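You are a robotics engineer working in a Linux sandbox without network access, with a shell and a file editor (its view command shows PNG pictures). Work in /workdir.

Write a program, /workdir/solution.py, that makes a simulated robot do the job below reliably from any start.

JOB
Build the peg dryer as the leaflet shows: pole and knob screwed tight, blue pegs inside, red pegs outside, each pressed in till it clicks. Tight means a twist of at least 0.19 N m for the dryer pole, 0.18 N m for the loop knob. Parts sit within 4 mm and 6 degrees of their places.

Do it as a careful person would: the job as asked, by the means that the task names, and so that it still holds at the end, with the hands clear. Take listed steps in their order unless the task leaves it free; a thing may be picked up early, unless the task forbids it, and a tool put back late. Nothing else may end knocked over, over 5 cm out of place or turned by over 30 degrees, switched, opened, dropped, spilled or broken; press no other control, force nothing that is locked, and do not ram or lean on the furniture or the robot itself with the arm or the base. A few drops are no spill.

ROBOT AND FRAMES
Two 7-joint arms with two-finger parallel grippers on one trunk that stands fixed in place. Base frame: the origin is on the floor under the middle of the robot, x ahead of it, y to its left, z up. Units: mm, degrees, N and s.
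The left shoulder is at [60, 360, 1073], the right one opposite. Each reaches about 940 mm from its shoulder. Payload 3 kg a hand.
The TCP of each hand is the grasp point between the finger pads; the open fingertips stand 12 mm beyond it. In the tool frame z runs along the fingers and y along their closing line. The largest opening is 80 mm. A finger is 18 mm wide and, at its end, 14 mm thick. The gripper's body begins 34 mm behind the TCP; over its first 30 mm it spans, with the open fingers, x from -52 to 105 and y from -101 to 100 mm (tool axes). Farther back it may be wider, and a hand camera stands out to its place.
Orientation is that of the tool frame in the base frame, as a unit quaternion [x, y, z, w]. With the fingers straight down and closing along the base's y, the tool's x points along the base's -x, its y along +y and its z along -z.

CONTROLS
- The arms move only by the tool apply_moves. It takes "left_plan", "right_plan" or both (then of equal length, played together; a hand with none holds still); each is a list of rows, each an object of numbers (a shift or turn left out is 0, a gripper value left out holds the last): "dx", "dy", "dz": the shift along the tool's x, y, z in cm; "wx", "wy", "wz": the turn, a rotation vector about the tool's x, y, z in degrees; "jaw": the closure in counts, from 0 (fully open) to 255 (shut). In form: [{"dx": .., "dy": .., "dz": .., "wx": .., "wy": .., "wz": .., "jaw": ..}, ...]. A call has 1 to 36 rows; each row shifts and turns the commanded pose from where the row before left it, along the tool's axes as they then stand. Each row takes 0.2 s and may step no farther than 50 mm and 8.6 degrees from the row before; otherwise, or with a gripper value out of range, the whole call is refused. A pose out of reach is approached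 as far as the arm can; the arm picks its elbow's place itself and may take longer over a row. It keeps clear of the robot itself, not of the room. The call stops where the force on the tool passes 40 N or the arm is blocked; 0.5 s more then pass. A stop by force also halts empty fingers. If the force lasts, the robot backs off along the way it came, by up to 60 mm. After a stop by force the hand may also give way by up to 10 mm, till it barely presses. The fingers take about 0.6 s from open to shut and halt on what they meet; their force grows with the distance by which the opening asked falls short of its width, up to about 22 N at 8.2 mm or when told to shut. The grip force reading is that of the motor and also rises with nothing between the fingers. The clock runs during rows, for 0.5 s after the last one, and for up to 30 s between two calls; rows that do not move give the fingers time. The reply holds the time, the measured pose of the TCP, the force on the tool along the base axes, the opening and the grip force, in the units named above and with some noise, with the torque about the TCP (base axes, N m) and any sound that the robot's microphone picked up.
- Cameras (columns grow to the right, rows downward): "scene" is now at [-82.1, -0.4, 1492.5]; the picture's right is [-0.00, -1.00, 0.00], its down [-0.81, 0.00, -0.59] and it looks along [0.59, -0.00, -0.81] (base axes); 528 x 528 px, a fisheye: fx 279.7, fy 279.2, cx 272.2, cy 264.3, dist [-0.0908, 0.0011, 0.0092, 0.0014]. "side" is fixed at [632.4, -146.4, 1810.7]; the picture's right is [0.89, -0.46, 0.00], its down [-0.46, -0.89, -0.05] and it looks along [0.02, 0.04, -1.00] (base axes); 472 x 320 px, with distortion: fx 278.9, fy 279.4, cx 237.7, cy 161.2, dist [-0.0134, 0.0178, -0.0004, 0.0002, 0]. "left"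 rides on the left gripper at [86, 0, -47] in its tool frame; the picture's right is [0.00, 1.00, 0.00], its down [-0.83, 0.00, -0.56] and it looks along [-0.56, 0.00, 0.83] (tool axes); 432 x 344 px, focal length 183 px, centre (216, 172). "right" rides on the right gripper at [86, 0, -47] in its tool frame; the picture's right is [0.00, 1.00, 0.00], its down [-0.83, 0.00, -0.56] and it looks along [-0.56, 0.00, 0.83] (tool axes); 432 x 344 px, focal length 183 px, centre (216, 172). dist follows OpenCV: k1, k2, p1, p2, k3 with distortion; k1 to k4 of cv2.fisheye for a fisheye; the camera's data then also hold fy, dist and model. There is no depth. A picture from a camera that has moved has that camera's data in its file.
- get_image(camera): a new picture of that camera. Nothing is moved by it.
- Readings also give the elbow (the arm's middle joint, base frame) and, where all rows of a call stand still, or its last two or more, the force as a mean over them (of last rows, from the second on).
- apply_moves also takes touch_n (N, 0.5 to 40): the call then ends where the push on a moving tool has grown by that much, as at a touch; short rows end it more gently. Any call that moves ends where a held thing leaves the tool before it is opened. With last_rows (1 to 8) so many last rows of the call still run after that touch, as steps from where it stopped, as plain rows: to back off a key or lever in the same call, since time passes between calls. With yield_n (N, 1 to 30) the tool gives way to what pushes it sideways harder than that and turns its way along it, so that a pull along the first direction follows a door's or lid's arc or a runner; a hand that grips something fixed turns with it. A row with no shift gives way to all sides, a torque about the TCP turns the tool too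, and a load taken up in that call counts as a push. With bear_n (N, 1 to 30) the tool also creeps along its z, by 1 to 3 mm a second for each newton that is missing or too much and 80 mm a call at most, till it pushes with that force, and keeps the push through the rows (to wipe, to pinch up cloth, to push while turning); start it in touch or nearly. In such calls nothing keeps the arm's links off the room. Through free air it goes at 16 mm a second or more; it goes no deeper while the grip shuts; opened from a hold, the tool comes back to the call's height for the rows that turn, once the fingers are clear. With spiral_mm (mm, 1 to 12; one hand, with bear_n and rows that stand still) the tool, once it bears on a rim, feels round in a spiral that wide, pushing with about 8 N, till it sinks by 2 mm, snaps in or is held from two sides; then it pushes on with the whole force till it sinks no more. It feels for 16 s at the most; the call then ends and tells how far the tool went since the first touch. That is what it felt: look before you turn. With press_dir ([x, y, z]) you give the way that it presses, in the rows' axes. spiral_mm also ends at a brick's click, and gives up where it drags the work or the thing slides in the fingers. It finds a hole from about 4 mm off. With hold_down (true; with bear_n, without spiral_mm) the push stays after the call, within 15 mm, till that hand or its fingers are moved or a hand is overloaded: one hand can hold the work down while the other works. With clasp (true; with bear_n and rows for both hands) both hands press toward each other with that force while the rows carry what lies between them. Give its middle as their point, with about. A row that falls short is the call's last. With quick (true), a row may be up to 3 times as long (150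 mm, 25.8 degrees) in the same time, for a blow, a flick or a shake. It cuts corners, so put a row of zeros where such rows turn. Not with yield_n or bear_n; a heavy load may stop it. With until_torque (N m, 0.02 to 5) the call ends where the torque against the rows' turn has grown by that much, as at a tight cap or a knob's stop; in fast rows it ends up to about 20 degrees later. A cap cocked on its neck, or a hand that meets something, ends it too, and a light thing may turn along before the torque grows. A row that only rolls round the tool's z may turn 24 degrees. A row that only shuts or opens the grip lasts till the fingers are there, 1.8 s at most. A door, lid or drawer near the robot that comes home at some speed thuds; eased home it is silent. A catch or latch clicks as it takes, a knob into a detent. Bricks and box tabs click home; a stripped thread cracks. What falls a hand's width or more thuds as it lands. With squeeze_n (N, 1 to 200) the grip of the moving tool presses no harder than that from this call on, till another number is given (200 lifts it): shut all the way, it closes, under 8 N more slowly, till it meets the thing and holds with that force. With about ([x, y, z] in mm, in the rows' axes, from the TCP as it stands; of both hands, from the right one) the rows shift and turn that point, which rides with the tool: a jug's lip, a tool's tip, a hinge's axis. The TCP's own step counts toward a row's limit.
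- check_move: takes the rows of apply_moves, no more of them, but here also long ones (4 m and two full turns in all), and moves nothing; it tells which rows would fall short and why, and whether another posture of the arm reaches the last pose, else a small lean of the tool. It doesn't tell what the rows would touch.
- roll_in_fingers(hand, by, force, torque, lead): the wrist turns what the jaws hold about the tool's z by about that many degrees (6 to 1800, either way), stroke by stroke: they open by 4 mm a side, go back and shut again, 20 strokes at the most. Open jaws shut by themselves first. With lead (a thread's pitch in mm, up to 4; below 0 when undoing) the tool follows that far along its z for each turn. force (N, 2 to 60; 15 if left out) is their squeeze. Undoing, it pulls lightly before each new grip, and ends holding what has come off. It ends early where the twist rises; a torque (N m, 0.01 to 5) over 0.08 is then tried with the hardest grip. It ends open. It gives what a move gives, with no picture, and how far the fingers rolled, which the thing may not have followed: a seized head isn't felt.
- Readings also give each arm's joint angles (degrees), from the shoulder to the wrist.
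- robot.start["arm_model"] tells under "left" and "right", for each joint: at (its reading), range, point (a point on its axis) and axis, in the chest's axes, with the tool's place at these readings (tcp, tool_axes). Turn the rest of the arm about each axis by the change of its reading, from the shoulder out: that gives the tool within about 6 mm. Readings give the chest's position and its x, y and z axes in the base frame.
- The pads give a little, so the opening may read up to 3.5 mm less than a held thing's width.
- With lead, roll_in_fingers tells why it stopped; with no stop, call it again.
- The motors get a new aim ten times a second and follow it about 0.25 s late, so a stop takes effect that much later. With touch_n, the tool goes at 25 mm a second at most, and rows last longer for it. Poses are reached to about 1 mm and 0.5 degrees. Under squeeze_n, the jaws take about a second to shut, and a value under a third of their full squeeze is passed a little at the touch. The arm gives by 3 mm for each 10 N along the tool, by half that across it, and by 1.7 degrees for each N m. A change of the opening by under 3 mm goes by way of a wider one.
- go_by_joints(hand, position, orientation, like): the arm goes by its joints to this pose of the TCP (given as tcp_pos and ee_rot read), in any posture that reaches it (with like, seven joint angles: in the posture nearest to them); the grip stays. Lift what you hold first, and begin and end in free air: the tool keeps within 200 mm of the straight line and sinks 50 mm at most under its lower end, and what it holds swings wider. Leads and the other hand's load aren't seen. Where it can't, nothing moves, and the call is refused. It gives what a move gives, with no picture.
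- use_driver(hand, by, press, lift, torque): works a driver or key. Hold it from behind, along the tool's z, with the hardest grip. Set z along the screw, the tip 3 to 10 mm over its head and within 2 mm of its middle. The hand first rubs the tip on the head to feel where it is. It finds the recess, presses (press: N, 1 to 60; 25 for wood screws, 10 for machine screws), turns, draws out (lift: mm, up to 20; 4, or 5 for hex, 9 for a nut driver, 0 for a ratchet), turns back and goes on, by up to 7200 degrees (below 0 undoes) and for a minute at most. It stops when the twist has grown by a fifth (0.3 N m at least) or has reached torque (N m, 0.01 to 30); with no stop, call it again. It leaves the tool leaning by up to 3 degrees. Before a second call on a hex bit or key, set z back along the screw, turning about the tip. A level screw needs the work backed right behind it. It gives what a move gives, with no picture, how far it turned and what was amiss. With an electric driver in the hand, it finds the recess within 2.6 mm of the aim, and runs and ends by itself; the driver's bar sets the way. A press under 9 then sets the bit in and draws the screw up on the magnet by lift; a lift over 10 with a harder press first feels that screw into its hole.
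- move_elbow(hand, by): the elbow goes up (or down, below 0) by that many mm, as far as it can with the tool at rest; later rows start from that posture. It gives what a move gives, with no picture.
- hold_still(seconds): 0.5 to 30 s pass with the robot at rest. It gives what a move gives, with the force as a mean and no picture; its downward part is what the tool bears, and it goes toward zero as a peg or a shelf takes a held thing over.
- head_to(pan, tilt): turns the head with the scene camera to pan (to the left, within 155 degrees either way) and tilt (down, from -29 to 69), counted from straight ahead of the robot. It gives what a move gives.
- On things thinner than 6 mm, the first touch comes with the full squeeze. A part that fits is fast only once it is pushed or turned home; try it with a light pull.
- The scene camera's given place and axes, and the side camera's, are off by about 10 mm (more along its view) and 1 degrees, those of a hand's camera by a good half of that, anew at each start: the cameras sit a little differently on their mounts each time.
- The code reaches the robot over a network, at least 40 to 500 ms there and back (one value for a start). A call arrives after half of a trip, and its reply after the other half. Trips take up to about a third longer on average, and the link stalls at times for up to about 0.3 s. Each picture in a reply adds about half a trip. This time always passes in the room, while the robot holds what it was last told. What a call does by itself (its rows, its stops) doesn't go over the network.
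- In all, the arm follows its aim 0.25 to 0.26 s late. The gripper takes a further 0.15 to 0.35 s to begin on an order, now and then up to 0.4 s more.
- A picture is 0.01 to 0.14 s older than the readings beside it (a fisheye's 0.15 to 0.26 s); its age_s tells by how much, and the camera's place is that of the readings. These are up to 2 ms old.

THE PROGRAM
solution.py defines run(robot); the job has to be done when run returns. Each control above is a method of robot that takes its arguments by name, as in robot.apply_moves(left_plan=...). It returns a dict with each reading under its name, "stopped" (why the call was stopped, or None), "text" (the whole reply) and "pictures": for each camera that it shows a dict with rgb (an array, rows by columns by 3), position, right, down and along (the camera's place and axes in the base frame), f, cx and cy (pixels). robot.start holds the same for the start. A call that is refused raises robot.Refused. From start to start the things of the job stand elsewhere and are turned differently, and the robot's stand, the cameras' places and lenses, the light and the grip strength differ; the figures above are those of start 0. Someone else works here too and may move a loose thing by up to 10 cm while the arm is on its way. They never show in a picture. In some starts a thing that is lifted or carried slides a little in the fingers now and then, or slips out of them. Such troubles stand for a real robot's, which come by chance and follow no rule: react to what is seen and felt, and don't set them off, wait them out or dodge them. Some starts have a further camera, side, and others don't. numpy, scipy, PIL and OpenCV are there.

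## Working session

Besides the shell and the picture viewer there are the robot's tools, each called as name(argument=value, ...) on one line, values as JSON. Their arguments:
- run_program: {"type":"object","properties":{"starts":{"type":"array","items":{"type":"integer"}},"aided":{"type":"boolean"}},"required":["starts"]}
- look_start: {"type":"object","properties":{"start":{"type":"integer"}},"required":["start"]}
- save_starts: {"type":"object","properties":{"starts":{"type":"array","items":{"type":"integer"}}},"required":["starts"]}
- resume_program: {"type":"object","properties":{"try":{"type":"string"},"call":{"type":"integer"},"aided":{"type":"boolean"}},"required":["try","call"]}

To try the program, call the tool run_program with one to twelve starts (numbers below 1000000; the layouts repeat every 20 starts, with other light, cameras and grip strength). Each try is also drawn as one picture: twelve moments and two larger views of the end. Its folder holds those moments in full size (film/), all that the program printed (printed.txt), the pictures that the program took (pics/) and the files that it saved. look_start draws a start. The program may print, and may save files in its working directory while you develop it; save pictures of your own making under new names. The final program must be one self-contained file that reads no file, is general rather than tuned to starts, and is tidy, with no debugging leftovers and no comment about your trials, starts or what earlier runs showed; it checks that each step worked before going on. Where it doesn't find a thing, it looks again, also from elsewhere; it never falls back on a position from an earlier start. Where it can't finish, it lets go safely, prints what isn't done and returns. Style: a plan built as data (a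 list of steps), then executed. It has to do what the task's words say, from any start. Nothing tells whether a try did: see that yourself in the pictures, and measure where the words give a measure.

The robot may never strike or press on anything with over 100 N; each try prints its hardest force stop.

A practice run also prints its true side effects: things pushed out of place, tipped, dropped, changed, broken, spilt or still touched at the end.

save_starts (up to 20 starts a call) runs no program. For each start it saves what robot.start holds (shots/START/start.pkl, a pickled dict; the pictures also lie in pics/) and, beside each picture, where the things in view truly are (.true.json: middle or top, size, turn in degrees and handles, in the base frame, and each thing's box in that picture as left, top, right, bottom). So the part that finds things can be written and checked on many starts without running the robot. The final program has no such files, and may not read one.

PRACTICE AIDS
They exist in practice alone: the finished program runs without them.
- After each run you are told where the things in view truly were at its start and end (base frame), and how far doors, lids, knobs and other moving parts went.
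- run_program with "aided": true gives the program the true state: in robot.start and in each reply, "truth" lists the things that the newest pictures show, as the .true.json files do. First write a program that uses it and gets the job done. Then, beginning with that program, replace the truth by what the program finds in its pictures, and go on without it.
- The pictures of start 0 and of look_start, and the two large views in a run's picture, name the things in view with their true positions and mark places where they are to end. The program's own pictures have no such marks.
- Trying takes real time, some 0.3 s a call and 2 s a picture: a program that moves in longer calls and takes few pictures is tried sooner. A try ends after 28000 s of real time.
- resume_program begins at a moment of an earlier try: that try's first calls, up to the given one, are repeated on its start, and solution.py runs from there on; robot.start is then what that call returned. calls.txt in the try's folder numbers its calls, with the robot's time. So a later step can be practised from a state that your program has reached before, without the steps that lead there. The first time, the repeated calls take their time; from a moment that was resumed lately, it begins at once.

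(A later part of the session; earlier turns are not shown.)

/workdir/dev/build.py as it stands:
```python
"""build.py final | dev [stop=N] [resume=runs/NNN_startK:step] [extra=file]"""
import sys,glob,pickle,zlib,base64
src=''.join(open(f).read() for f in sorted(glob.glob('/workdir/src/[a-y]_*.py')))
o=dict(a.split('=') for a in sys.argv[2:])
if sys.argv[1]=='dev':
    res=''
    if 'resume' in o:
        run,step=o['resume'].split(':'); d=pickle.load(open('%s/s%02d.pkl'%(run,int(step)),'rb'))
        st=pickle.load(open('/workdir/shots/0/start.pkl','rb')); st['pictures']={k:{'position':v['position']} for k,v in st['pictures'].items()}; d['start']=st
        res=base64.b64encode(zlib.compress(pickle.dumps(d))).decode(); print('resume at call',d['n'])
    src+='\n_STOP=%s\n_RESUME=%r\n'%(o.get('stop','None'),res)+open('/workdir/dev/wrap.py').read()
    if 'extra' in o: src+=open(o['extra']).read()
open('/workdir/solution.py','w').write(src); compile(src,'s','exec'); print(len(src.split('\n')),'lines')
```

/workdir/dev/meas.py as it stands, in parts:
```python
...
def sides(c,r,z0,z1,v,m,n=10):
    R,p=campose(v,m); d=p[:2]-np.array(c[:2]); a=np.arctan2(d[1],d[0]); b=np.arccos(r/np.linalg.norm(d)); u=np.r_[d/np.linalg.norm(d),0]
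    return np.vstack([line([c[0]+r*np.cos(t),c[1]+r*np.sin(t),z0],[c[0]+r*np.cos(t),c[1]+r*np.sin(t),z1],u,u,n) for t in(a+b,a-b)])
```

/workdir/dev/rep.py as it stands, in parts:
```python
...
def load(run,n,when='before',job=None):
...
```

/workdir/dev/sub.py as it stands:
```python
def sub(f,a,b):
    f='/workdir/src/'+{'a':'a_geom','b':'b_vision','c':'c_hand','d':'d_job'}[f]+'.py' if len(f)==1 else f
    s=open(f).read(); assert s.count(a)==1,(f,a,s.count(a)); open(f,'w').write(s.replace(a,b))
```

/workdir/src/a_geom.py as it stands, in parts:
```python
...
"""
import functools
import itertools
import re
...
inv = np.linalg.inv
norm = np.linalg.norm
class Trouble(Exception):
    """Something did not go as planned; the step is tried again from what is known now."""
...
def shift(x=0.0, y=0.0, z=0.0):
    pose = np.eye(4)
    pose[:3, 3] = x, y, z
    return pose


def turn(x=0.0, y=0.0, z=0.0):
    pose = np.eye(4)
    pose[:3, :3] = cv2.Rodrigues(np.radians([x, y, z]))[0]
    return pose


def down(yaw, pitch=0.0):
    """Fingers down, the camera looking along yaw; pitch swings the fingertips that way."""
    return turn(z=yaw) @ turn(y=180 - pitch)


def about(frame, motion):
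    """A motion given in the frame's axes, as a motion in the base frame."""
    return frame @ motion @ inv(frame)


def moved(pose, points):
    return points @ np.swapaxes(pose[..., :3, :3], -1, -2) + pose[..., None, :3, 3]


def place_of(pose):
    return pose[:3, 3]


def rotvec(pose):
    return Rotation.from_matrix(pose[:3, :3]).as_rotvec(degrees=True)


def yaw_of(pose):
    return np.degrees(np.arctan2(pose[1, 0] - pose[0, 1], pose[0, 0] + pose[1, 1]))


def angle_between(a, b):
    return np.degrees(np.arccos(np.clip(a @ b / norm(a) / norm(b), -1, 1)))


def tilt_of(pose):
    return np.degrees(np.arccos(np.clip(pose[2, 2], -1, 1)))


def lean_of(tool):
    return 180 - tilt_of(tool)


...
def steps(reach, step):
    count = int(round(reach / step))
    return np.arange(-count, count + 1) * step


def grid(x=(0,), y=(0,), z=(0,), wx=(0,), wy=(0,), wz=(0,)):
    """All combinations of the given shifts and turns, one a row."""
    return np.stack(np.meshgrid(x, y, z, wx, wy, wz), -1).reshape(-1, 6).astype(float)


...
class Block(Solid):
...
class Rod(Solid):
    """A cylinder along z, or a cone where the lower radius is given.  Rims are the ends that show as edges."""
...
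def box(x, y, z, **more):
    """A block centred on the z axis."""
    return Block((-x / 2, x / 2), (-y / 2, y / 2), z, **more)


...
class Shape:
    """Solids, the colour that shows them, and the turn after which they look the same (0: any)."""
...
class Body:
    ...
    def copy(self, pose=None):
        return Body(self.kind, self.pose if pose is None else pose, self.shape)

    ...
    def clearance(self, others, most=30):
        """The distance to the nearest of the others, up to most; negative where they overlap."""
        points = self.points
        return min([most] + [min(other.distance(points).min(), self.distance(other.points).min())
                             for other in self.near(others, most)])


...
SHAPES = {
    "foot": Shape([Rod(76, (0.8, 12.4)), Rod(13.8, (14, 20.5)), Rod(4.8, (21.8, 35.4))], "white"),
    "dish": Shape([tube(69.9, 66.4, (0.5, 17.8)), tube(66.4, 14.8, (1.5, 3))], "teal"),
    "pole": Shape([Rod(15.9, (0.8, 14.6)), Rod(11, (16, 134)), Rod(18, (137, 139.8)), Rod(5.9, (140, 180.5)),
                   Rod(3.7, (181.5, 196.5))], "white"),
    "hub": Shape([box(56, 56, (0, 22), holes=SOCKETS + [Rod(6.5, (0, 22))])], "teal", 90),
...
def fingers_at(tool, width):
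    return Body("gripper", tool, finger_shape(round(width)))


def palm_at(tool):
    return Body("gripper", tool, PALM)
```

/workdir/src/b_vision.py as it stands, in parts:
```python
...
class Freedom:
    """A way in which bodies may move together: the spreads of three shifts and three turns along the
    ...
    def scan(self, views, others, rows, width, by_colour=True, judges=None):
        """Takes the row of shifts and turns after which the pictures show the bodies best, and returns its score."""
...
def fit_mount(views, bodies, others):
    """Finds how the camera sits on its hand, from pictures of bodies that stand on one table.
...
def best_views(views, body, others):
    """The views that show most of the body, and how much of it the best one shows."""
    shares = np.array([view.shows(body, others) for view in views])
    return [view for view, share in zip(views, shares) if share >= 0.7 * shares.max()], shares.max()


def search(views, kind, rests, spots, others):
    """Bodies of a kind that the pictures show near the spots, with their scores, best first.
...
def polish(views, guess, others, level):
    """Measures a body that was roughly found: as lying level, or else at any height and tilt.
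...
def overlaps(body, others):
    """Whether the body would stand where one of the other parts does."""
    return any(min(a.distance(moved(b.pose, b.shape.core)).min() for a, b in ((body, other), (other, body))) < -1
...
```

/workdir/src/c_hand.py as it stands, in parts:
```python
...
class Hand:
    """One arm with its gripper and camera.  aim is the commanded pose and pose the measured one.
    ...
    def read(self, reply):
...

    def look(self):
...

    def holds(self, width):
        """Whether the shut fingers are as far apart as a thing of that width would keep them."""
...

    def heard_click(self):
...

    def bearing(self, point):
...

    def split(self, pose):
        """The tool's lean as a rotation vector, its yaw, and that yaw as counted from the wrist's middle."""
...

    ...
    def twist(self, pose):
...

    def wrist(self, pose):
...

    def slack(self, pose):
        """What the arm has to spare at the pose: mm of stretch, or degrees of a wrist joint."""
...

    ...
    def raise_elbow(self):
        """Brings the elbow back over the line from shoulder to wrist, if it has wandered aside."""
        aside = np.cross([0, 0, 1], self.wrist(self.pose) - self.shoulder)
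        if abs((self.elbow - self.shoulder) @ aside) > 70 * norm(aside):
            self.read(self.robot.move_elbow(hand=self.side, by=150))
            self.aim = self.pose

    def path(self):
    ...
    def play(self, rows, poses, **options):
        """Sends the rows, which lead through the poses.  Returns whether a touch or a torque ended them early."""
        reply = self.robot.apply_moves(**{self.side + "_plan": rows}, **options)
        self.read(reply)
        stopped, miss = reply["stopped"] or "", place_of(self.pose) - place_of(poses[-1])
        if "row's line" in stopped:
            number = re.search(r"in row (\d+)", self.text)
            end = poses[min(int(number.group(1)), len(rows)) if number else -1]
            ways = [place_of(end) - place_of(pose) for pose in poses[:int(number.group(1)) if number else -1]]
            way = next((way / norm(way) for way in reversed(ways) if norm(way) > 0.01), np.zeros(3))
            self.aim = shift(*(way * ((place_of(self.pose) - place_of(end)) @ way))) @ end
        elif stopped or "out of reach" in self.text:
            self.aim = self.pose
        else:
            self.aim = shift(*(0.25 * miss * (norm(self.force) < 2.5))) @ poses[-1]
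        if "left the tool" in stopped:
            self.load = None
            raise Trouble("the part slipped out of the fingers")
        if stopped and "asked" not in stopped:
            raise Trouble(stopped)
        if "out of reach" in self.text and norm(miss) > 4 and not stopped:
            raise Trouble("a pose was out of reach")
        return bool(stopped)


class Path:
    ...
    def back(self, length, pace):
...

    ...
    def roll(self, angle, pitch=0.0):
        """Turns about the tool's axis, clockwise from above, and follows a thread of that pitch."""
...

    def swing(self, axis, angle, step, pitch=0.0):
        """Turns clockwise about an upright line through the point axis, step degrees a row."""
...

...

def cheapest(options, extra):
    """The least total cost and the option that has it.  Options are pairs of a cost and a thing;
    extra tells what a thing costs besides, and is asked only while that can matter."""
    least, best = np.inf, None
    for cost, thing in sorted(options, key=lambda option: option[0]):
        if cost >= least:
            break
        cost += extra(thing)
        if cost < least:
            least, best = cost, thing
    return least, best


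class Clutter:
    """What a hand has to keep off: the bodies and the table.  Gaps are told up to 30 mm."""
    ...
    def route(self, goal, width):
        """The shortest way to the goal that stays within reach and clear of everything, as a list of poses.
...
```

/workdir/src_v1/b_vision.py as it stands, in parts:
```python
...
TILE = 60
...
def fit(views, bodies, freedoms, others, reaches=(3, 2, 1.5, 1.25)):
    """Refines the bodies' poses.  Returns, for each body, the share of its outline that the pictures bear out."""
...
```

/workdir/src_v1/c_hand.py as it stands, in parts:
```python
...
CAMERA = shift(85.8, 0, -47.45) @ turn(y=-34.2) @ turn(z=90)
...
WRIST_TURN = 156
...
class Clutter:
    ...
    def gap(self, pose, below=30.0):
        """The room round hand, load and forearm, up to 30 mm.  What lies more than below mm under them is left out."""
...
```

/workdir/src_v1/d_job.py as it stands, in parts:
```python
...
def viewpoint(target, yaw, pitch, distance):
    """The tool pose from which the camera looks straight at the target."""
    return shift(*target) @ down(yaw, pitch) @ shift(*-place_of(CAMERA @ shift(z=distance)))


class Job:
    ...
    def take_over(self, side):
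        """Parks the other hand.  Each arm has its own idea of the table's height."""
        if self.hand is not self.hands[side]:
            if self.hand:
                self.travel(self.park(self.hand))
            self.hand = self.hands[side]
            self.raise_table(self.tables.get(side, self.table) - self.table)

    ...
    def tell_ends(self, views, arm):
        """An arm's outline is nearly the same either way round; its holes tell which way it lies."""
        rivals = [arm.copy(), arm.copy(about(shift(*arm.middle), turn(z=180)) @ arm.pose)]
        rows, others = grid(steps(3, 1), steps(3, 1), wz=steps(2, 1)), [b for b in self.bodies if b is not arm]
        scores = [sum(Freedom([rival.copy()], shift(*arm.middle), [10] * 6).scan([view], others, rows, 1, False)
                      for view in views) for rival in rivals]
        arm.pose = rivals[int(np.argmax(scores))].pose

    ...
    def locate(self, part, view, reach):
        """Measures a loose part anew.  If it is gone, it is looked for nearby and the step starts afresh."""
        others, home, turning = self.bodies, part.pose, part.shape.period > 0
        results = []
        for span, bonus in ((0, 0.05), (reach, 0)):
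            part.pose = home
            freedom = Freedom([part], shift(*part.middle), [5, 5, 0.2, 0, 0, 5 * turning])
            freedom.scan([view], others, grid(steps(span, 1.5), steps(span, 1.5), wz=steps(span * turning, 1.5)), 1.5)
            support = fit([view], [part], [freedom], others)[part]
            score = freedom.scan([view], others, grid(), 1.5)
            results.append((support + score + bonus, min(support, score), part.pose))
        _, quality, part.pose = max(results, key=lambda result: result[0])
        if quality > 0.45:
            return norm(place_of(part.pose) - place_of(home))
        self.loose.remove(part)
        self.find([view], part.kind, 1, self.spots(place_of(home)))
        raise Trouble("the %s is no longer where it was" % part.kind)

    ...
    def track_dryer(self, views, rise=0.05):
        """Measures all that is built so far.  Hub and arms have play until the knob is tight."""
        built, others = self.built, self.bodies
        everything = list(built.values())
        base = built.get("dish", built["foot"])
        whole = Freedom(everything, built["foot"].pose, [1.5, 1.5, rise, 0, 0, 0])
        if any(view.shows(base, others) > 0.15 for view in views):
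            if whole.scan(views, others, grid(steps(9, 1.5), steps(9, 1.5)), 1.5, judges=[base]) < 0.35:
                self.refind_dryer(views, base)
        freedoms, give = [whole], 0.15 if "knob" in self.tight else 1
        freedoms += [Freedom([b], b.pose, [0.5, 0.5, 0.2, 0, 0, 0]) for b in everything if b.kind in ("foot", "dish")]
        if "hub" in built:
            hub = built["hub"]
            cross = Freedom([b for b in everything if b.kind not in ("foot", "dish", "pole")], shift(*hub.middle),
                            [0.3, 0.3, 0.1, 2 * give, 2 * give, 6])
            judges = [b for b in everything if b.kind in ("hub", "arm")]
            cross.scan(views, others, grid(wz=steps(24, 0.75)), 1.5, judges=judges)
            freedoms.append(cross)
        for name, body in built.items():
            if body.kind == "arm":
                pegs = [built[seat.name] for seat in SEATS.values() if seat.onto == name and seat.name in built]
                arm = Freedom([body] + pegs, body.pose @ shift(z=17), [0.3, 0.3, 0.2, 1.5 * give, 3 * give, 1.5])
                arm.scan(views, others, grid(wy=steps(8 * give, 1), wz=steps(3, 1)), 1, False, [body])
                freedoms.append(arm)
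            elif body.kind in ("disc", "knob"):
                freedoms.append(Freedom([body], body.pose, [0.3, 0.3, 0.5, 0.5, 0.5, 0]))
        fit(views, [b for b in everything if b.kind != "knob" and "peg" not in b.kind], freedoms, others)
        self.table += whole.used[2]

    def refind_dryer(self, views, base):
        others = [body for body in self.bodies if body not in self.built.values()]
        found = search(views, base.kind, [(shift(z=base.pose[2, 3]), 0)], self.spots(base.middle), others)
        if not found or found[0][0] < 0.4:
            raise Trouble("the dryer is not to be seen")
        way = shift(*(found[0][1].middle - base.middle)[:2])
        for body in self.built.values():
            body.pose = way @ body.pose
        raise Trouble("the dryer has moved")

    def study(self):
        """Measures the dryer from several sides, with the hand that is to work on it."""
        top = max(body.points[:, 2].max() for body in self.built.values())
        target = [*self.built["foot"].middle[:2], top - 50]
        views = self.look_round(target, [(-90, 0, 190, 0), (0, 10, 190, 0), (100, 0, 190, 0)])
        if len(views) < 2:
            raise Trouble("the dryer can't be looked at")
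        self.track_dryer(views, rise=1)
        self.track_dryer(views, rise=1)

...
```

```bash
cd /workdir; python3 - <<'EOF'
s=open('dev/sub.py').read().replace("'d':'d_job'","'d':'d_parts','e':'e_bench','f':'f_job'"); open('dev/sub.py','w').write(s)
exec(s)
sub('a','import functools\n','import contextlib\nimport functools\n')
sub('c','''            number = re.search(r"in row (\\d+)", self.text)
            end = poses[min(int(number.group(1)), len(rows)) if number else -1]
            ways = [place_of(end) - place_of(pose) for pose in poses[:int(number.group(1)) if number else -1]]
            way = next((way / norm(way) for way in reversed(ways) if norm(way) > 0.01), np.zeros(3))
            self.aim = shift(*(way * ((place_of(self.pose) - place_of(end)) @ way))) @ end
        elif stopped or "out of reach" in self.text:
            self.aim = self.pose
        else:
            self.aim = shift(*(0.25 * miss * (norm(self.force) < 2.5))) @ poses[-1]
''','''            number = re.search(r"in row (\\d+)", self.text)
            self.aim = self.reached(poses[:int(number.group(1)) + 1] if number else poses)
        elif stopped or "out of reach" in self.text:
            self.aim = self.pose
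        else:
            share = 0.25 * (norm(self.force) < 2.5)
            self.aim = poses[-1] @ shift(*(share * place_of(miss))) @ turn(*(share * rotvec(miss)))
''')
sub('c','''        stopped, miss = reply["stopped"] or "", place_of(self.pose) - place_of(poses[-1])
''','''        stopped, miss = reply["stopped"] or "", inv(poses[-1]) @ self.pose
''')
sub('c','''norm(miss) > 4 and not stopped:
            raise Trouble("a pose was out of reach")
        return bool(stopped)
''','''norm(place_of(miss)) > 4 and not stopped:
            raise Trouble("a pose was out of reach")
        return bool(stopped)

    def reached(self, poses):
        """The pose on the line of the last move through the poses that is nearest to the tool."""
        end = place_of(poses[-1])
        ways = [end - place_of(pose) for pose in reversed(poses)]
        way = next((way / norm(way) for way in ways if norm(way) > 0.01), np.zeros(3))
        return shift(*(way * ((place_of(self.pose) - end) @ way))) @ poses[-1]
''')
sub('c','''            self.read(self.robot.move_elbow(hand=self.side, by=150))
            self.aim = self.pose
''','''            with contextlib.suppress(self.robot.Refused):
                self.read(self.robot.move_elbow(hand=self.side, by=150))
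''')
sub('c','''def cheapest(options, extra):
    """The least total cost and the option that has it.  Options are pairs of a cost and a thing;
    extra tells what a thing costs besides, and is asked only while that can matter."""
    least, best = np.inf, None
    for cost, thing in sorted(options, key=lambda option: option[0]):
        if cost >= least:''','''def cheapest(options, extra, tolerance=0):
    """The least total cost, within the tolerance, and the thing that has it.  Options are pairs of a cost
    and a thing; extra tells what a thing costs besides, and is asked only while that can matter."""
    least, best = np.inf, None
    for cost, thing in sorted(options, key=lambda option: option[0]):
        if cost + tolerance >= least:''')
EOF
mv src/d_job.py /tmp/d_job_old.py
cat > src/d_parts.py <<'EOF'
# ----------------------------------------------------------------------------------------
# The parts: how they lie, how they are gripped and where they go

MOST_LEAN = 62

# How the fingers take a resting part: its width there, the point of the part over which they close, the height
# of their tips above the part's lowest point, the hand's yaws and sideways lean, and what that grip costs.
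Pinch = namedtuple("Pinch", "width point tips yaws roll cost", defaults=[(0,), 0, 0])

# A way in which a part rests on a level surface: how often it must be laid down anew before it can go to its
# seat, how it is turned, its pinches, the hand's pitch for taking it on, and the slants at which it may be let go.
Rest = namedtuple("Rest", "stage turned pinches onward slants", defaults=[(), 0, (0,)])

# How many there are, how high above the table they wait, the turn after which a grip repeats,
# how far the hand may lean at the seat, and the rests.
Kind = namedtuple("Kind", "count stand period lean rests")

UPRIGHT, AXIS, BOTH_WAYS = np.eye(4), (0, 0, 0), (0, 180)
PEG_RESTS = [Rest(0, UPRIGHT, [Pinch(20, AXIS, 57.5)], slants=()),
             Rest(1, turn(y=85.1), [Pinch(20, (0, 0, 62), 1.5, BOTH_WAYS)], -45),
             Rest(2, turn(y=180), [Pinch(13.8, AXIS, 13)], slants=())]
KINDS = {
    "foot": Kind(1, 0, 0, 32, [Rest(0, UPRIGHT, [Pinch(28, AXIS, 15.5)])]),
    "dish": Kind(1, 0, 0, 32, [Rest(0, UPRIGHT, [Pinch(3.5, (0, 68.2, 0), 4.5, BOTH_WAYS)])]),
    "pole": Kind(1, 8, 0, 12, [Rest(0, UPRIGHT, [Pinch(12, AXIS, 157)]),
                               Rest(1, turn(y=89.1), [Pinch(12, (0, 0, 166), 2, BOTH_WAYS)], -45)]),
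    "hub": Kind(1, 0, 90, 32, [Rest(0, UPRIGHT, [Pinch(56, AXIS, 14)], slants=(0, 15, 30)),
                               Rest(1, turn(y=90), [Pinch(56, (0, 0, 16), 24, BOTH_WAYS)], -45, ())]),
    "arm": Kind(4, 3, 360, 12, [
        Rest(0, UPRIGHT, [Pinch(22, (18, 0, 0), 20), Pinch(22, (18, 0, 0), 20, (180,), cost=25),
                          *[Pinch(24.5, (50, 0, 0), 15, BOTH_WAYS, roll, 40) for roll in (-16, 16)]], slants=()),
        Rest(0, turn(y=8.7)),
        Rest(1, turn(y=90), [Pinch(22, (22, 0, 30), 79, (180, 0))], 45),
        *[Rest(2, turn(x=side), [Pinch(12, (25, 0, 23), 2, BOTH_WAYS)], -45, ()) for side in (-90, 90)],
        Rest(2, turn(x=180), [Pinch(22, (25, 0, 23), 1.5, BOTH_WAYS)], -45, ())]),
    "disc": Kind(1, 0, 0, 32, [Rest(0, UPRIGHT, [Pinch(54, AXIS, 1.5)])]),
    "knob": Kind(1, 0, 0, 12, [Rest(0, UPRIGHT, [Pinch(30, AXIS, 3)], slants=(0, 15, 30)),
                               Rest(1, turn(y=90), [Pinch(30, (0, 0, 12), 3, BOTH_WAYS)], -45, ()),
                               *[Rest(1, turn(y=90) @ turn(z=angle), slants=()) for angle in (45, 90, 135)]]),
    "blue peg": Kind(4, 8, 0, 32, PEG_RESTS),
    "red peg": Kind(4, 8, 0, 32, PEG_RESTS),
}

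# A way to take a part: what it costs, the tool's pose in the part's frame, and the part's width there.
Grasp = namedtuple("Grasp", "cost pose width")


def opening_for(width):
    return min(80, width + (16 if width > 5 else 22))


def grounded(kind, turned):
    """The pose of a part that is turned that way and lies on the plane z = 0, over the origin."""
    points = moved(turned, SHAPES[kind].points)
    middle = (points.min(0) + points.max(0)) / 2
    return shift(-middle[0], -middle[1], 0 if np.allclose(turned, UPRIGHT) else -points[:, 2].min()) @ turned


@functools.lru_cache(None)
def rest_grasps(kind, index, onward):
    """The grasps for one of a kind's rests in which the hand keeps clear of the part; with onward, just the usual one."""
    rest, found = KINDS[kind].rests[index], []
    part = Body(kind, grounded(kind, rest.turned))
    choices = [(pinch, yaw, pitch) for pinch in rest.pinches for yaw in pinch.yaws for pitch in steps(60 * (not pinch.roll), 15)]
    for pinch, yaw, pitch in [(*choices[0][:2], rest.onward)] if onward else choices:
        x, y, _ = place_of(part.pose @ shift(*pinch.point))
        height = pinch.tips + 12 * np.cos(np.radians(pitch)) + 9 * abs(np.sin(np.radians(pitch)))
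        tool = shift(x, y, height) @ turn(x=pinch.roll) @ down(yaw, pitch)
        if part.clearance([palm_at(tool), fingers_at(tool, pinch.width + 4)]) > 1:
            awkward = abs(pitch - rest.onward) * (0.8 if pitch >= rest.onward else 1.2)
            found.append(Grasp(pinch.cost + awkward, inv(part.pose) @ tool, pinch.width))
    return found


def rest_of(part):
    """Which of its kind's rests the part is nearest to, and the turns about its own axis that match it with that rest."""
    kind, up = KINDS[part.kind], part.pose[2, :3]
    level = turn(z=np.degrees(np.arctan2(up[1], up[0]))) if kind.period == 0 and tilt_of(part.pose) > 1 else UPRIGHT
    matches = [(angle_between(up, (level @ spin)[:3, :3] @ rest.turned[2, :3]), index, level @ spin)
               for index, rest in enumerate(kind.rests) if rest.pinches for spin in spins(kind.period)]
    least, best, _ = min(matches, key=lambda match: match[0])
    return best, [spin for angle, index, spin in matches if index == best and angle < least + 1]


def grasps(part, onward=False):
    index, turns = rest_of(part)
    return [grasp._replace(pose=spin @ grasp.pose) for spin in turns for grasp in rest_grasps(part.kind, index, onward)]


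def attitudes(kind, hold, stage):
    """How a part that is held so can be laid down in a rest of that stage: the slant, and the part's pose over
    the origin when it is let go and when it has settled."""
    found = []
    for rest in KINDS[kind].rests:
        turned = min((rest.turned @ spin for spin in spins(KINDS[kind].period)), key=lambda pose: lean_of(pose @ inv(hold)))
        for slant in rest.slants if rest.stage == stage else ():
            tool = min((turned @ inv(hold) @ turn(y=angle) for angle in (-slant, slant)), key=lean_of)
            if lean_of(tool) < MOST_LEAN:
                found.append((slant, grounded(kind, tool @ hold), grounded(kind, turned)))
    return found


# A part's place on the dryer: the part it goes on, the pose of the opening in that part's frame, how far the new
# part's origin ends below that opening, how far above its end it begins to go in, how far above its end it may
# come to rest, and the pitch of its thread.
Seat = namedtuple("Seat", "name kind onto mouth depth entry play pitch", defaults=[0])

ARMS = {"arm 1": 0, "arm 2": 180, "arm 3": 90, "arm 4": 270}
SEATS = {seat.name: seat for seat in [
    Seat("foot", "foot", None, None, 0, 0, 3),
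    Seat("dish", "dish", "foot", shift(z=14), 0, 22, 3),
    Seat("pole", "pole", "foot", shift(z=22), 0, 14, 9, pitch=1.5),
    Seat("hub", "hub", "pole", shift(z=182), 42, 57, 3),
    *[Seat(name, "arm", "hub", turn(z=angle) @ shift(18, 0, 22), 17, 17, 4) for name, angle in ARMS.items()],
    Seat("disc", "disc", "pole", shift(z=182), 8, 23, 2.5),
    Seat("knob", "knob", "pole", shift(z=183), 0, 14, 10, pitch=1.25),
    *[Seat("%s on %s" % (kind, name), kind, name, shift(along, 0, 29), 54, 54, 5)
      for kind, along in (("blue peg", 55), ("red peg", 101)) for name in ARMS],
]}


EOF
cat > src/e_bench.py <<'EOF'
# ----------------------------------------------------------------------------------------
# What is on the table

TABLE_HEIGHT = 750
RACK_HEIGHT = 62
WORK_SPOT = np.array([660, -30])

# Wide views, in sets, for the left hand and mirrored for the right: x, y, height above the table, yaw.
OVERVIEWS = [[(540, 170, 280, 0), (540, 340, 280, 0)], [(620, 90, 260, 25), (620, 400, 260, -25)],
             [(600, -20, 290, 0), (680, 250, 280, 0)]]

# Views of one point: the wrist's turn, the hand's pitch, the camera's distance and its shift sideways.
FOR_THE_CAMERA = [(-125, 0, 160, 0), (-45, 25, 180, 50), (-45, -22, 180, -50), (40, 15, 150, 0), (40, 0, 230, 70),
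                  (130, 0, 160, 0)]
ALL_ROUND = [(-90, 0, 190, 0), (0, 10, 190, 0), (100, 0, 190, 0)]
CLOSE_UP = [(-110, 0, 160, 0), (-45, 5, 160, 0), (20, 15, 160, 0), (100, 0, 160, 0)]


def viewpoint(target, yaw, pitch, distance):
    """The tool pose from which the camera looks straight at the target."""
    return shift(*target) @ down(yaw, pitch) @ shift(*-place_of(CAMERA @ shift(z=distance)))


class Bench:
    """The hands, what is known of the table, and the looking that keeps it up to date.  The parts are loose,
    in a hand or built; fast names those that are screwed tight or have clicked.  Homes are the places
    where the parts were laid out, and fixtures the holders there."""

    def __init__(self, robot):
        self.hands = {side: Hand(robot, side) for side in ("left", "right")}
        self.hand = None
        self.table, self.tables, self.spot = TABLE_HEIGHT, {}, WORK_SPOT
        self.loose, self.fixtures, self.homes, self.built, self.fast = [], [], [], {}, set()

    @property
    def bodies(self):
        return self.loose + self.fixtures + list(self.built.values())

    def missing(self, kind):
        return KINDS[kind].count - sum(body.kind == kind for body in self.bodies)

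    def vacant_homes(self, kind, without=None):
        return [home for home in self.homes if KINDS[home.kind] is KINDS[kind] and all(
            part is without or norm(part.middle - home.middle) > 20 for part in self.loose)]

    def seat_pose(self, seat):
        """Where the part is to end, upright.  The hub is turned so that the arms will suit the right hand."""
        if not seat.onto:
            return shift(*self.spot, self.table)
        mouth = self.built[seat.onto].pose @ seat.mouth
        yaw = self.hands["right"].bearing(place_of(mouth)) - 56 if seat.kind == "hub" else yaw_of(mouth)
        return shift(*place_of(mouth)) @ turn(z=yaw) @ shift(z=-seat.depth)

    # Getting about

    def clutter(self, hand=None, without=None):
        return Clutter(hand or self.hand, [body for body in self.bodies if body is not without], self.table)

    def travel(self, goal, width=None):
        hand = self.hand
        hand.raise_elbow()
        way = self.clutter().route(goal, max(hand.width, width or 0))
        hand.path().to(*way, pace=30 if hand.load else 45, width=width).rest(2).run()

    def parking(self, hand):
        return shift(470, 400 * hand.sign, self.table + 300) @ down(0)

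    def clear_the_view(self):
        for hand in self.hands.values():
            goal = self.parking(hand)
            hand.path().up(max(0, goal[2, 3] - hand.aim[2, 3]), 40).to(goal, width=80).run()

    def park(self):
        self.travel(self.parking(self.hand))

    def take_over(self, hand):
        """Parks the other hand.  Each arm has its own idea of the table's height."""
        if self.hand is not hand:
            if self.hand:
                self.park()
            self.hand = hand
            self.raise_table(self.tables.get(hand.side, self.table) - self.table, self.bodies + self.homes)

    def raise_table(self, rise, bodies):
        self.table += rise
        for body in bodies:
            body.pose = shift(z=rise) @ body.pose

    def photograph(self, stations):
        """Pictures from the stations.  Each is a list of poses, of which the first free one is taken, if any."""
        hand, clutter, views = self.hand, self.clutter(), []
        for poses in stations:
            for pose in poses:
                if hand.slack(pose) > 3 and clutter.gap(pose, 80) > 20:
                    self.travel(pose, None if hand.load else 80)
                    views.append(hand.look())
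                    break
        return views

    def look_round(self, target, stations):
        hand = self.hand
        return self.photograph(
            [[viewpoint(target, hand.bearing(target) - hand.sign * (45 + twist), pitch, distance + more) @ shift(y=aside)
              for more in range(0, 160, 30)] for twist, pitch, distance, aside in stations])

    def outlooks(self):
        """Yields one set of pictures of the table after another, each from other places."""
        sign = self.hand.sign
        for stations in OVERVIEWS:
            yield self.photograph([[shift(x, y * sign, self.table + height + more) @ down(yaw * sign, 8) for more in (0, 50)]
                                   for x, y, height, yaw in stations])
            if stations is OVERVIEWS[0] and "foot" in self.built:
                yield self.look_round(self.built["foot"].middle, ALL_ROUND)

    # Finding the parts

    def spots(self, level, near=None, reach=150):
        spots = [np.array([x, y, level]) for x in range(540, 961, TILE) for y in range(-600, 601, TILE)]
        return [spot for spot in spots if norm((spot - self.hand.shoulder)[:2]) < 900
                and (near is None or norm((spot - near)[:2]) < reach)]

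    def find(self, views, kind):
        """Adds the parts of a kind that wait upright in their holders or on the table to the known ones."""
        rests, others = [(grounded(kind, UPRIGHT), min(SHAPES[kind].period, 180))], self.bodies
        if "peg" in kind:
            others.append(Body("rack", shift(750, 0, self.table), Shape([box(500, 1300, (0, RACK_HEIGHT))])))
        for score, body in search(views, kind, rests, self.spots(self.table + KINDS[kind].stand), others):
            if self.missing(kind) and score > 0.6 and not overlaps(body, self.loose):
                if kind == "arm":
                    self.tell_ends(views, body)
                self.loose.append(body)

    def tell_ends(self, views, arm):
        """An arm's outline is nearly the same either way round; its holes tell which way it lies."""
        rivals = [arm.copy(), arm.copy(about(shift(*arm.middle), turn(z=180)) @ arm.pose)]
        rows = grid(steps(3, 1), steps(3, 1), wz=steps(2, 1))
        scores = [sum(Freedom([rival.copy()], shift(*arm.middle), [10] * 6).scan([view], self.bodies, rows, 1, False)
                      for view in views) for rival in rivals]
        arm.pose = rivals[int(np.argmax(scores))].pose

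    def survey(self, kinds, marks):
        """Finds this hand's parts, then adjusts its camera on them, looking mainly at the marks."""
        self.loose = [part for part in self.loose if part.kind not in kinds]
        for views in self.outlooks():
            for kind in filter(self.missing, kinds):
                self.find(views, kind)
            if not any(map(self.missing, kinds)):
                break
        parts = [part for part in self.loose if part.kind in kinds]
        if sum(map(self.missing, kinds)) > 2 or all(map(self.missing, marks)):
            raise Trouble("too few of the parts are to be seen")
        self.place_fixtures()
        target = np.mean([part.middle + [0, 0, part.shape.height / 2] for part in parts if part.kind in marks], 0)
        rise = fit_mount(views + self.look_round(target, FOR_THE_CAMERA), parts, self.bodies)
        self.raise_table(rise, [body for body in self.bodies if body not in parts])
        self.tables[self.hand.side] = self.table
        self.place_fixtures()

    def place_fixtures(self):
        """The pegs wait in a rack, the arms on two rails and the pole on a stand."""
        self.homes, self.fixtures = [part.copy() for part in self.loose], []
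        heads, arms, poles = ([part for part in self.loose if word in part.kind] for word in ("peg", "arm", "pole"))
        if heads:
            centre, (length, width), yaw = cv2.minAreaRect(np.float32([part.middle[:2] for part in heads]))
            rack = Shape([box(length + 44, width + 44, (0, RACK_HEIGHT))])
            self.fixtures.append(Body("rack", shift(*centre, self.table) @ turn(z=yaw), rack))
        if arms:
            frame = shift(*place_of(arms[0].pose)[:2], self.table) @ turn(z=yaw_of(arms[0].pose))
            across = moved(inv(frame), np.array([arm.middle for arm in arms]))[:, 1]
            rails = Shape([Block((x - 5, x + 5), (across.min() - 27, across.max() + 27), (0, 19.5)) for x in (20, 85)])
            self.fixtures.append(Body("rails", frame, rails))
        for pole in poles:
            stand = Shape([box(44, 44, (0, 7.5)), Rod(5, (8, 24))])
            self.fixtures.append(Body("stand", shift(*pole.middle[:2], self.table), stand))

    def guesses(self, views, kind, near=None, reach=75):
        """Where the pictures may show a stray part, lying in any way on the table or on top of something,
        or back in a home or a seat.  Returns scores and bodies, best first."""
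        others, period = self.bodies, SHAPES[kind].period
        rests = [(grounded(kind, rest.turned), period if tilt_of(rest.turned) % 180 < 1 else 360) for rest in KINDS[kind].rests]
        spots = self.spots(self.table, near, reach)
        ledges = [body.points for body in others if body.kind in ("rack", "rails", "foot", "hub", "arm")]
        tops = [{round(np.median(points[points[:, 2] > points[:, 2].mean(), 2]) - self.table, -1) for points in ledges
                 if norm((points - spot)[:, :2], axis=1).min() < 45} for spot in spots]
        spots += [spot + [0, 0, top] for spot, levels in zip(spots, tops) for top in levels]
        found = search(views, kind, rests, spots, others)
        seats = [seat for seat in SEATS.values() if seat.kind == kind and seat.onto in self.built and seat.name not in self.built]
        for pose in [home.pose for home in self.vacant_homes(kind)] + [self.seat_pose(seat) for seat in seats]:
            body = Body(kind, pose)
            showing, share = best_views(views, body, others)
            if share > 0.2 and (near is None or norm(body.middle - near) < reach):
                rows = grid(steps(3, 1.5), steps(3, 1.5), np.arange(0, 13, 1.5), wz=steps(90 * (90 <= period <= 180), 10))
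                found.append((Freedom([body], pose, [20, 20, 20, 1, 1, 200]).scan(showing, others, rows, 1.5), body))
        return sorted(found, key=lambda item: -item[0])

    def identify(self, views, kind, near):
        """Measures a stray part in close pictures, and adds it to the known ones if they bear it out."""
        others, results = self.bodies, [(0.55, None)]
        for _, guess in self.guesses(views, kind, near)[:8]:
            for level in (True, False):
                quality, body = polish(views, guess, others, level)
                if all(norm(body.middle - other.middle) > 12 for other in others if other.kind == kind):
                    results.append((quality + 0.04 * level, body))
        body = max(results, key=lambda result: result[0])[1]
        if body:
            self.loose.append(body)

    def inspect(self, kind, point):
        views = self.look_round(point, CLOSE_UP)
        if views:
            self.identify(views, kind, point)

    def take_stock(self, kind):
        """Looks for the parts of a kind that are unaccounted for, if need be with the other hand too."""
        own = self.hand
        for hand in sorted(self.hands.values(), key=lambda hand: hand is not own):
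            self.take_over(hand)
            for views in self.outlooks():
                tried = []
                for score, guess in self.guesses(views, kind) if views else ():
                    if score > 0.45 and len(tried) < 3 and all(norm(guess.middle - point) > 45 for point in tried):
                        tried.append(guess.middle)
                        self.inspect(kind, guess.middle)
                        if not self.missing(kind):
                            return self.take_over(own)
        self.take_over(own)

    def locate(self, part, view, reach):
        """Measures a loose part anew and returns how far it is from where it was thought to be."""
        others, home, results = self.bodies, part.pose, []
        turning = part.shape.period > 0 or tilt_of(home) > 10
        for span, bonus in ((0, 0.05), (reach, 0)):
            part.pose = home
            freedom = Freedom([part], shift(*part.middle), [5, 5, 0.2, 0, 0, 5 * turning])
            freedom.scan([view], others, grid(steps(span, 1.5), steps(span, 1.5), wz=steps(span * turning, 1.5)), 1.5)
            support = fit([view], [part], [freedom], others)[part]
            score = freedom.scan([view], others, grid(), 1.5)
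            results.append((support + score + bonus, part.pose))
        quality, part.pose = max(results, key=lambda result: result[0])
        if quality < 1:
            self.loose.remove(part)
            raise Trouble("the %s is no longer where it was" % part.kind)
        return norm(place_of(part.pose) - place_of(home))

    # Watching the dryer and the part in the fingers

    def track_dryer(self, views, rise=0.05):
        """Measures all that is built so far.  Hub and arms have play until the knob is tight."""
        built, others = self.built, self.bodies
        everything = list(built.values())
        base = built.get("dish", built["foot"])
        whole = Freedom(everything, built["foot"].pose, [1.5, 1.5, rise, 0, 0, 0])
        showing, share = best_views(views, base, others)
        if share > 0.15 and whole.scan(showing, others, grid(steps(9, 1.5), steps(9, 1.5)), 1.5, judges=[base]) < 0.35:
            self.refind_dryer(views, base)
        freedoms, give = [whole], 0.15 if "knob" in self.fast else 1
        freedoms += [Freedom([b], b.pose, [0.5, 0.5, 0.2, 0, 0, 0]) for b in everything if b.kind in ("foot", "dish")]
        if "hub" in built:
            cross = Freedom([b for b in everything if b.kind not in ("foot", "dish", "pole")], shift(*built["hub"].middle),
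                            [0.3, 0.3, 0.1, 2 * give, 2 * give, 6])
            cross.scan(views, others, grid(wz=steps(45, 0.75)), 1.5, judges=[b for b in everything if b.kind in ("hub", "arm")])
            freedoms.append(cross)
        for name, body in built.items():
            if body.kind == "arm":
                pegs = [built[seat.name] for seat in SEATS.values() if seat.onto == name and seat.name in built]
                arm = Freedom([body] + pegs, body.pose @ shift(z=17), [0.3, 0.3, 0.2, 1.5 * give, 3 * give, 1.5])
                arm.scan(views, others, grid(wy=steps(8 * give, 1), wz=steps(3, 1)), 1, False, [body])
                freedoms.append(arm)
            elif body.kind == "disc":
                freedoms.append(Freedom([body], body.pose, [0.3, 0.3, 0.5, 0.5, 0.5, 0]))
        fit(views, [b for b in everything if b.kind != "knob" and "peg" not in b.kind], freedoms, others)
        self.table += whole.used[2]

    def refind_dryer(self, views, base):
        found = search(views, base.kind, [(UPRIGHT, 0)], self.spots(base.pose[2, 3], base.middle), self.loose + self.fixtures)
        if not found or found[0][0] < 0.4:
            raise Trouble("the dryer is not to be seen")
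        self.shift_dryer(found[0][1].middle - base.middle)
        raise Trouble("the dryer has moved")

    def shift_dryer(self, way):
        for body in self.built.values():
            body.pose = shift(*way[:2]) @ body.pose

    def study(self):
        """Measures the dryer from several sides, with the hand that is to work on it."""
        top = max(body.points[:, 2].max() for body in self.built.values())
        views = self.look_round([*self.built["foot"].middle[:2], max(top - 50, self.table + 20)], ALL_ROUND)
        if not views:
            raise Trouble("the dryer can't be looked at")
        for _ in range(2):
            self.track_dryer(views, rise=1 if len(views) > 1 else 0.05)

    def height_in(self, seat, views):
        """How far above its seat the pictures show a built part; infinite if they don't show it."""
        part = self.built[seat.name]
        others = [other for other in self.bodies if other is not part]
        trial = part.copy(shift(z=self.seat_pose(seat)[2, 3] - part.pose[2, 3]) @ part.pose)
        freedom = Freedom([trial], trial.pose, [1, 1, 5, 1, 1, 100])
        rows = grid(z=np.arange(-2, 14, 0.5), wz=steps(90 * (seat.kind == "knob"), 10))
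        score = freedom.scan(best_views(views, trial, others)[0], others, rows, 0.8, False)
        part.pose = part.pose @ turn(z=freedom.used[5])
        return freedom.used[2] if score > 0.45 else np.inf

    def check_load(self, view):
        """Measures the part in the fingers, which may have slid since it was gripped.  Returns whether it shows well."""
        hand, part, others, results = self.hand, view.load, self.bodies, []
        if not hand.holds(hand.grasp.width):
            if hand.width < 1.5:
                hand.load = None
                raise Trouble("the %s is no longer in the fingers" % part.kind)
            return False
        slides = grid(x=steps(10, 1), z=steps(12, 1), wy=steps(15, 1.5))
        for slid, spread, rows in ((False, [0.4, 0.3, 0.4, 0.5, 0.7, 0.5], grid()), (True, [1.5, 0.4, 4, 1, 4, 1], slides)):
            part.pose = view.tool @ hand.gripped
            freedom = Freedom([part], view.tool, spread)
            freedom.scan([view], others, rows, 0.8, False)
            support = fit([view], [part], [freedom], others)[part]
            score = freedom.scan([view], others, grid(), 0.8, False)
            results.append((support + score - 0.1 * slid, support, slid, inv(view.tool) @ part.pose))
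        _, support, slid, hold = max(results, key=lambda result: result[0])
        if support > 0.35:
            hand.hold, hand.gripped = hold, hold if slid else hand.gripped
        part.pose = view.tool @ hand.hold
        return support > 0.35


EOF
cat > src/f_job.py <<'EOF'
# ----------------------------------------------------------------------------------------
# The job

STANDOFF = 60
HOVER = 25
STROKE = 285

# The torques at which three strokes in turn have to end for a part to count as tight, in N m.
TORQUES = (0.28, 0.25, 0.25)

# Sideways tries, along and across the camera's direction, where a part catches on the way in.
NUDGES = [(0, 0), (0.9, 0), (-0.9, 0), (0, 0.8), (0, -0.8), (1.8, 0), (-1.8, 0), (1, 1.2), (-1, -1.2), (1, -1.2), (-1, 1.2),
          (2.7, 0), (-2.7, 0), (0, 1.8), (0, -1.8)]

# Where a held part may be let go: what that costs, the part's pose, entry and play as for a seat, how far the
# hand may lean there, and, if it is not a seat, the pose in which the part then settles.
Place = namedtuple("Place", "cost pose entry play lean settled", defaults=[None])

# A grip on the dryer's axis: the TCP's height on the part, the width there, the hand's lean and the turn to be made.
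Grip = namedtuple("Grip", "height width lean sweep", defaults=[0, 0])
HANDLES = {"knob": Grip(18, 30), "pole": Grip(197, 7.4), "foot": Grip(36, 9.6)}


class Job(Bench):

    # Choosing grasps and places

    def choose_spot(self):
        """A free place for the foot where both arms reach all round the dryer."""
        points = np.vstack([body.points[:, :2] for body in self.bodies if body.kind != "foot"])
        spots = WORK_SPOT + grid(np.arange(0, 60, 5), steps(80, 5))[:, :2]
        self.spot = min(spots, key=lambda spot: norm(spot - WORK_SPOT) + 10 * max(0, 96 - norm(points - spot, axis=1).min()))

    def seat_places(self, seat, hand, hold):
        """The turns that the part may have in its seat.  A screw should leave the wrist room for its first turn."""
        kind, pose = KINDS[seat.kind], self.seat_pose(seat)
        poses = [pose @ spin for spin in spins(kind.period)]
        return [Place((WRIST_TURN - hand.twist(pose @ inv(hold))) / 5 if seat.pitch else 0, pose, seat.entry, seat.play, kind.lean)
                for pose in poses]

    def free_spots(self, part, user):
        """Spots within the area where the parts were laid out: a cost, the spot, and the free radius round it."""
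        corners = np.array([home.middle[:2] for home in self.homes])
        spots = grid(*(np.arange(low + 10, high, 30) for low, high in zip(corners.min(0), corners.max(0))), [self.table])[:, :3]
        points = np.vstack([body.points[::3, :2] for body in self.bodies if body is not part])
        rooms = [norm(points - spot[:2], axis=1).min() for spot in spots]
        return sorted(((max(0, 70 - room) + abs(norm((spot - user.shoulder)[:2]) - 660) / 8, spot, room)
                       for spot, room in zip(spots, rooms)), key=lambda item: item[0])

    def resting_places(self, part, hold, stage, spots):
        """Where the part may be laid down in a rest of that stage, or without a stage, just as it is held.
        It is brought to 10 mm above these, since the fingers may reach lower than it does."""
        kind, places = KINDS[part.kind], []
        if stage == 0 and part.kind != "pole" and kind.stand:
            entry = RACK_HEIGHT - kind.stand - 10 if "peg" in part.kind else 10
            places = [Place(0, shift(z=10) @ home.pose @ spin, entry, 15, MOST_LEAN, home.pose)
                      for home in self.vacant_homes(part.kind, part) for spin in spins(kind.period)]
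        as_held = grounded(part.kind, down(0) @ hold)
        for slant, released, settled in [(0, as_held, as_held)] if stage is None else attitudes(part.kind, hold, stage):
            radius = norm(moved(released, part.shape.points)[:, :2], axis=1).max()
            for cost, spot, _ in [item for item in spots if item[2] > radius + 10][:10]:
                frames = [shift(*spot) @ spin for spin in spins(30)]
                places += [Place(cost + slant, shift(z=10) @ at @ released, 5, 25, MOST_LEAN, at @ settled) for at in frames]
        return places

    def taking(self, clutter, part, grasp):
        tool = part.pose @ grasp.pose
        return clutter.cost([tool @ shift(z=-back) for back in (0, STANDOFF / 2, STANDOFF)], opening_for(grasp.width))

    def best_place(self, clutter, part, grasp, places, yaw, onward=None, margin=1.5):
        """The cost of the best of the places for a part held in that grasp, and that place.
        onward is the clutter for a hand that must be able to take the part up again from there."""
        def extra(place):
            tool = place.pose @ grasp.pose
            cost = clutter.cost([tool, shift(z=place.entry + HOVER) @ tool], opening_for(grasp.width), margin)
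            if onward and cost < np.inf:
                laid = part.copy(place.settled)
                cost += cheapest([(0, again) for again in grasps(laid, True)], lambda g: self.taking(onward, laid, g), 10)[0]
            return cost

        options = [(place.cost + abs(clutter.hand.yaw(place.pose @ grasp.pose) - yaw) / 25, place)
                   for place in places if lean_of(place.pose @ grasp.pose) < place.lean]
        return cheapest(options, extra, 20 if onward else 0)

    def best_grasp(self, hand, part, places, onward=None):
        """The best grasp with which that hand can take the part to one of the places, which depend on the hold."""
        clutter = self.clutter(hand, part)

        def extra(grasp):
            cost, yaw = self.taking(clutter, part, grasp), hand.yaw(part.pose @ grasp.pose)
            return cost if cost == np.inf else cost + self.best_place(clutter, part, grasp, places(inv(grasp.pose)), yaw, onward)[0]

        options = [(grasp.cost + abs(hand.yaw(part.pose @ grasp.pose) - hand.yaw(hand.aim)) / 25, grasp) for grasp in grasps(part)]
        return cheapest(options, extra, 40 if onward else 0)[1]

    def plan(self, part, seat):
        """The hand and the grasp that take the part to its seat, or else to where it lies better; or None."""
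        user = self.hand
        grasp = self.best_grasp(user, part, lambda hold: self.seat_places(seat, user, hold))
        if grasp:
            return user, grasp
        spots, onward = self.free_spots(part, user), self.clutter(user, part)
        stages = range(KINDS[part.kind].rests[rest_of(part)[0]].stage + 1)
        for stage, hand in itertools.product(stages, sorted(self.hands.values(), key=lambda hand: hand is not user)):
            grasp = self.best_grasp(hand, part, lambda hold: self.resting_places(part, hold, stage, spots), onward)
            if grasp:
                return hand, grasp
        return None

    def place_for_load(self, places, onward=None):
        hand = self.hand
        held = hand.grasp._replace(pose=inv(hand.hold))
        return self.best_place(self.clutter(), hand.load, held, places, hand.yaw(hand.aim), onward, -1.5)[1]

    # Handling the parts

    def reach_in(self, goal, what):
        """Moves the open fingers round a part, feeling for anything in the way."""
        hand = self.hand
        if hand.path().to(goal @ shift(z=-5), pace=5).to(goal, pace=2.5).rest(1).run(touch_n=5):
            if norm(place_of(hand.pose) - place_of(goal)) > 4:
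                raise Trouble("the fingers met something on the way to the " + what)
            hand.path().back(1, 1).rest(1).run()

    def lift_for(self, part):
        """How far the part must rise to be free of its holder or seat."""
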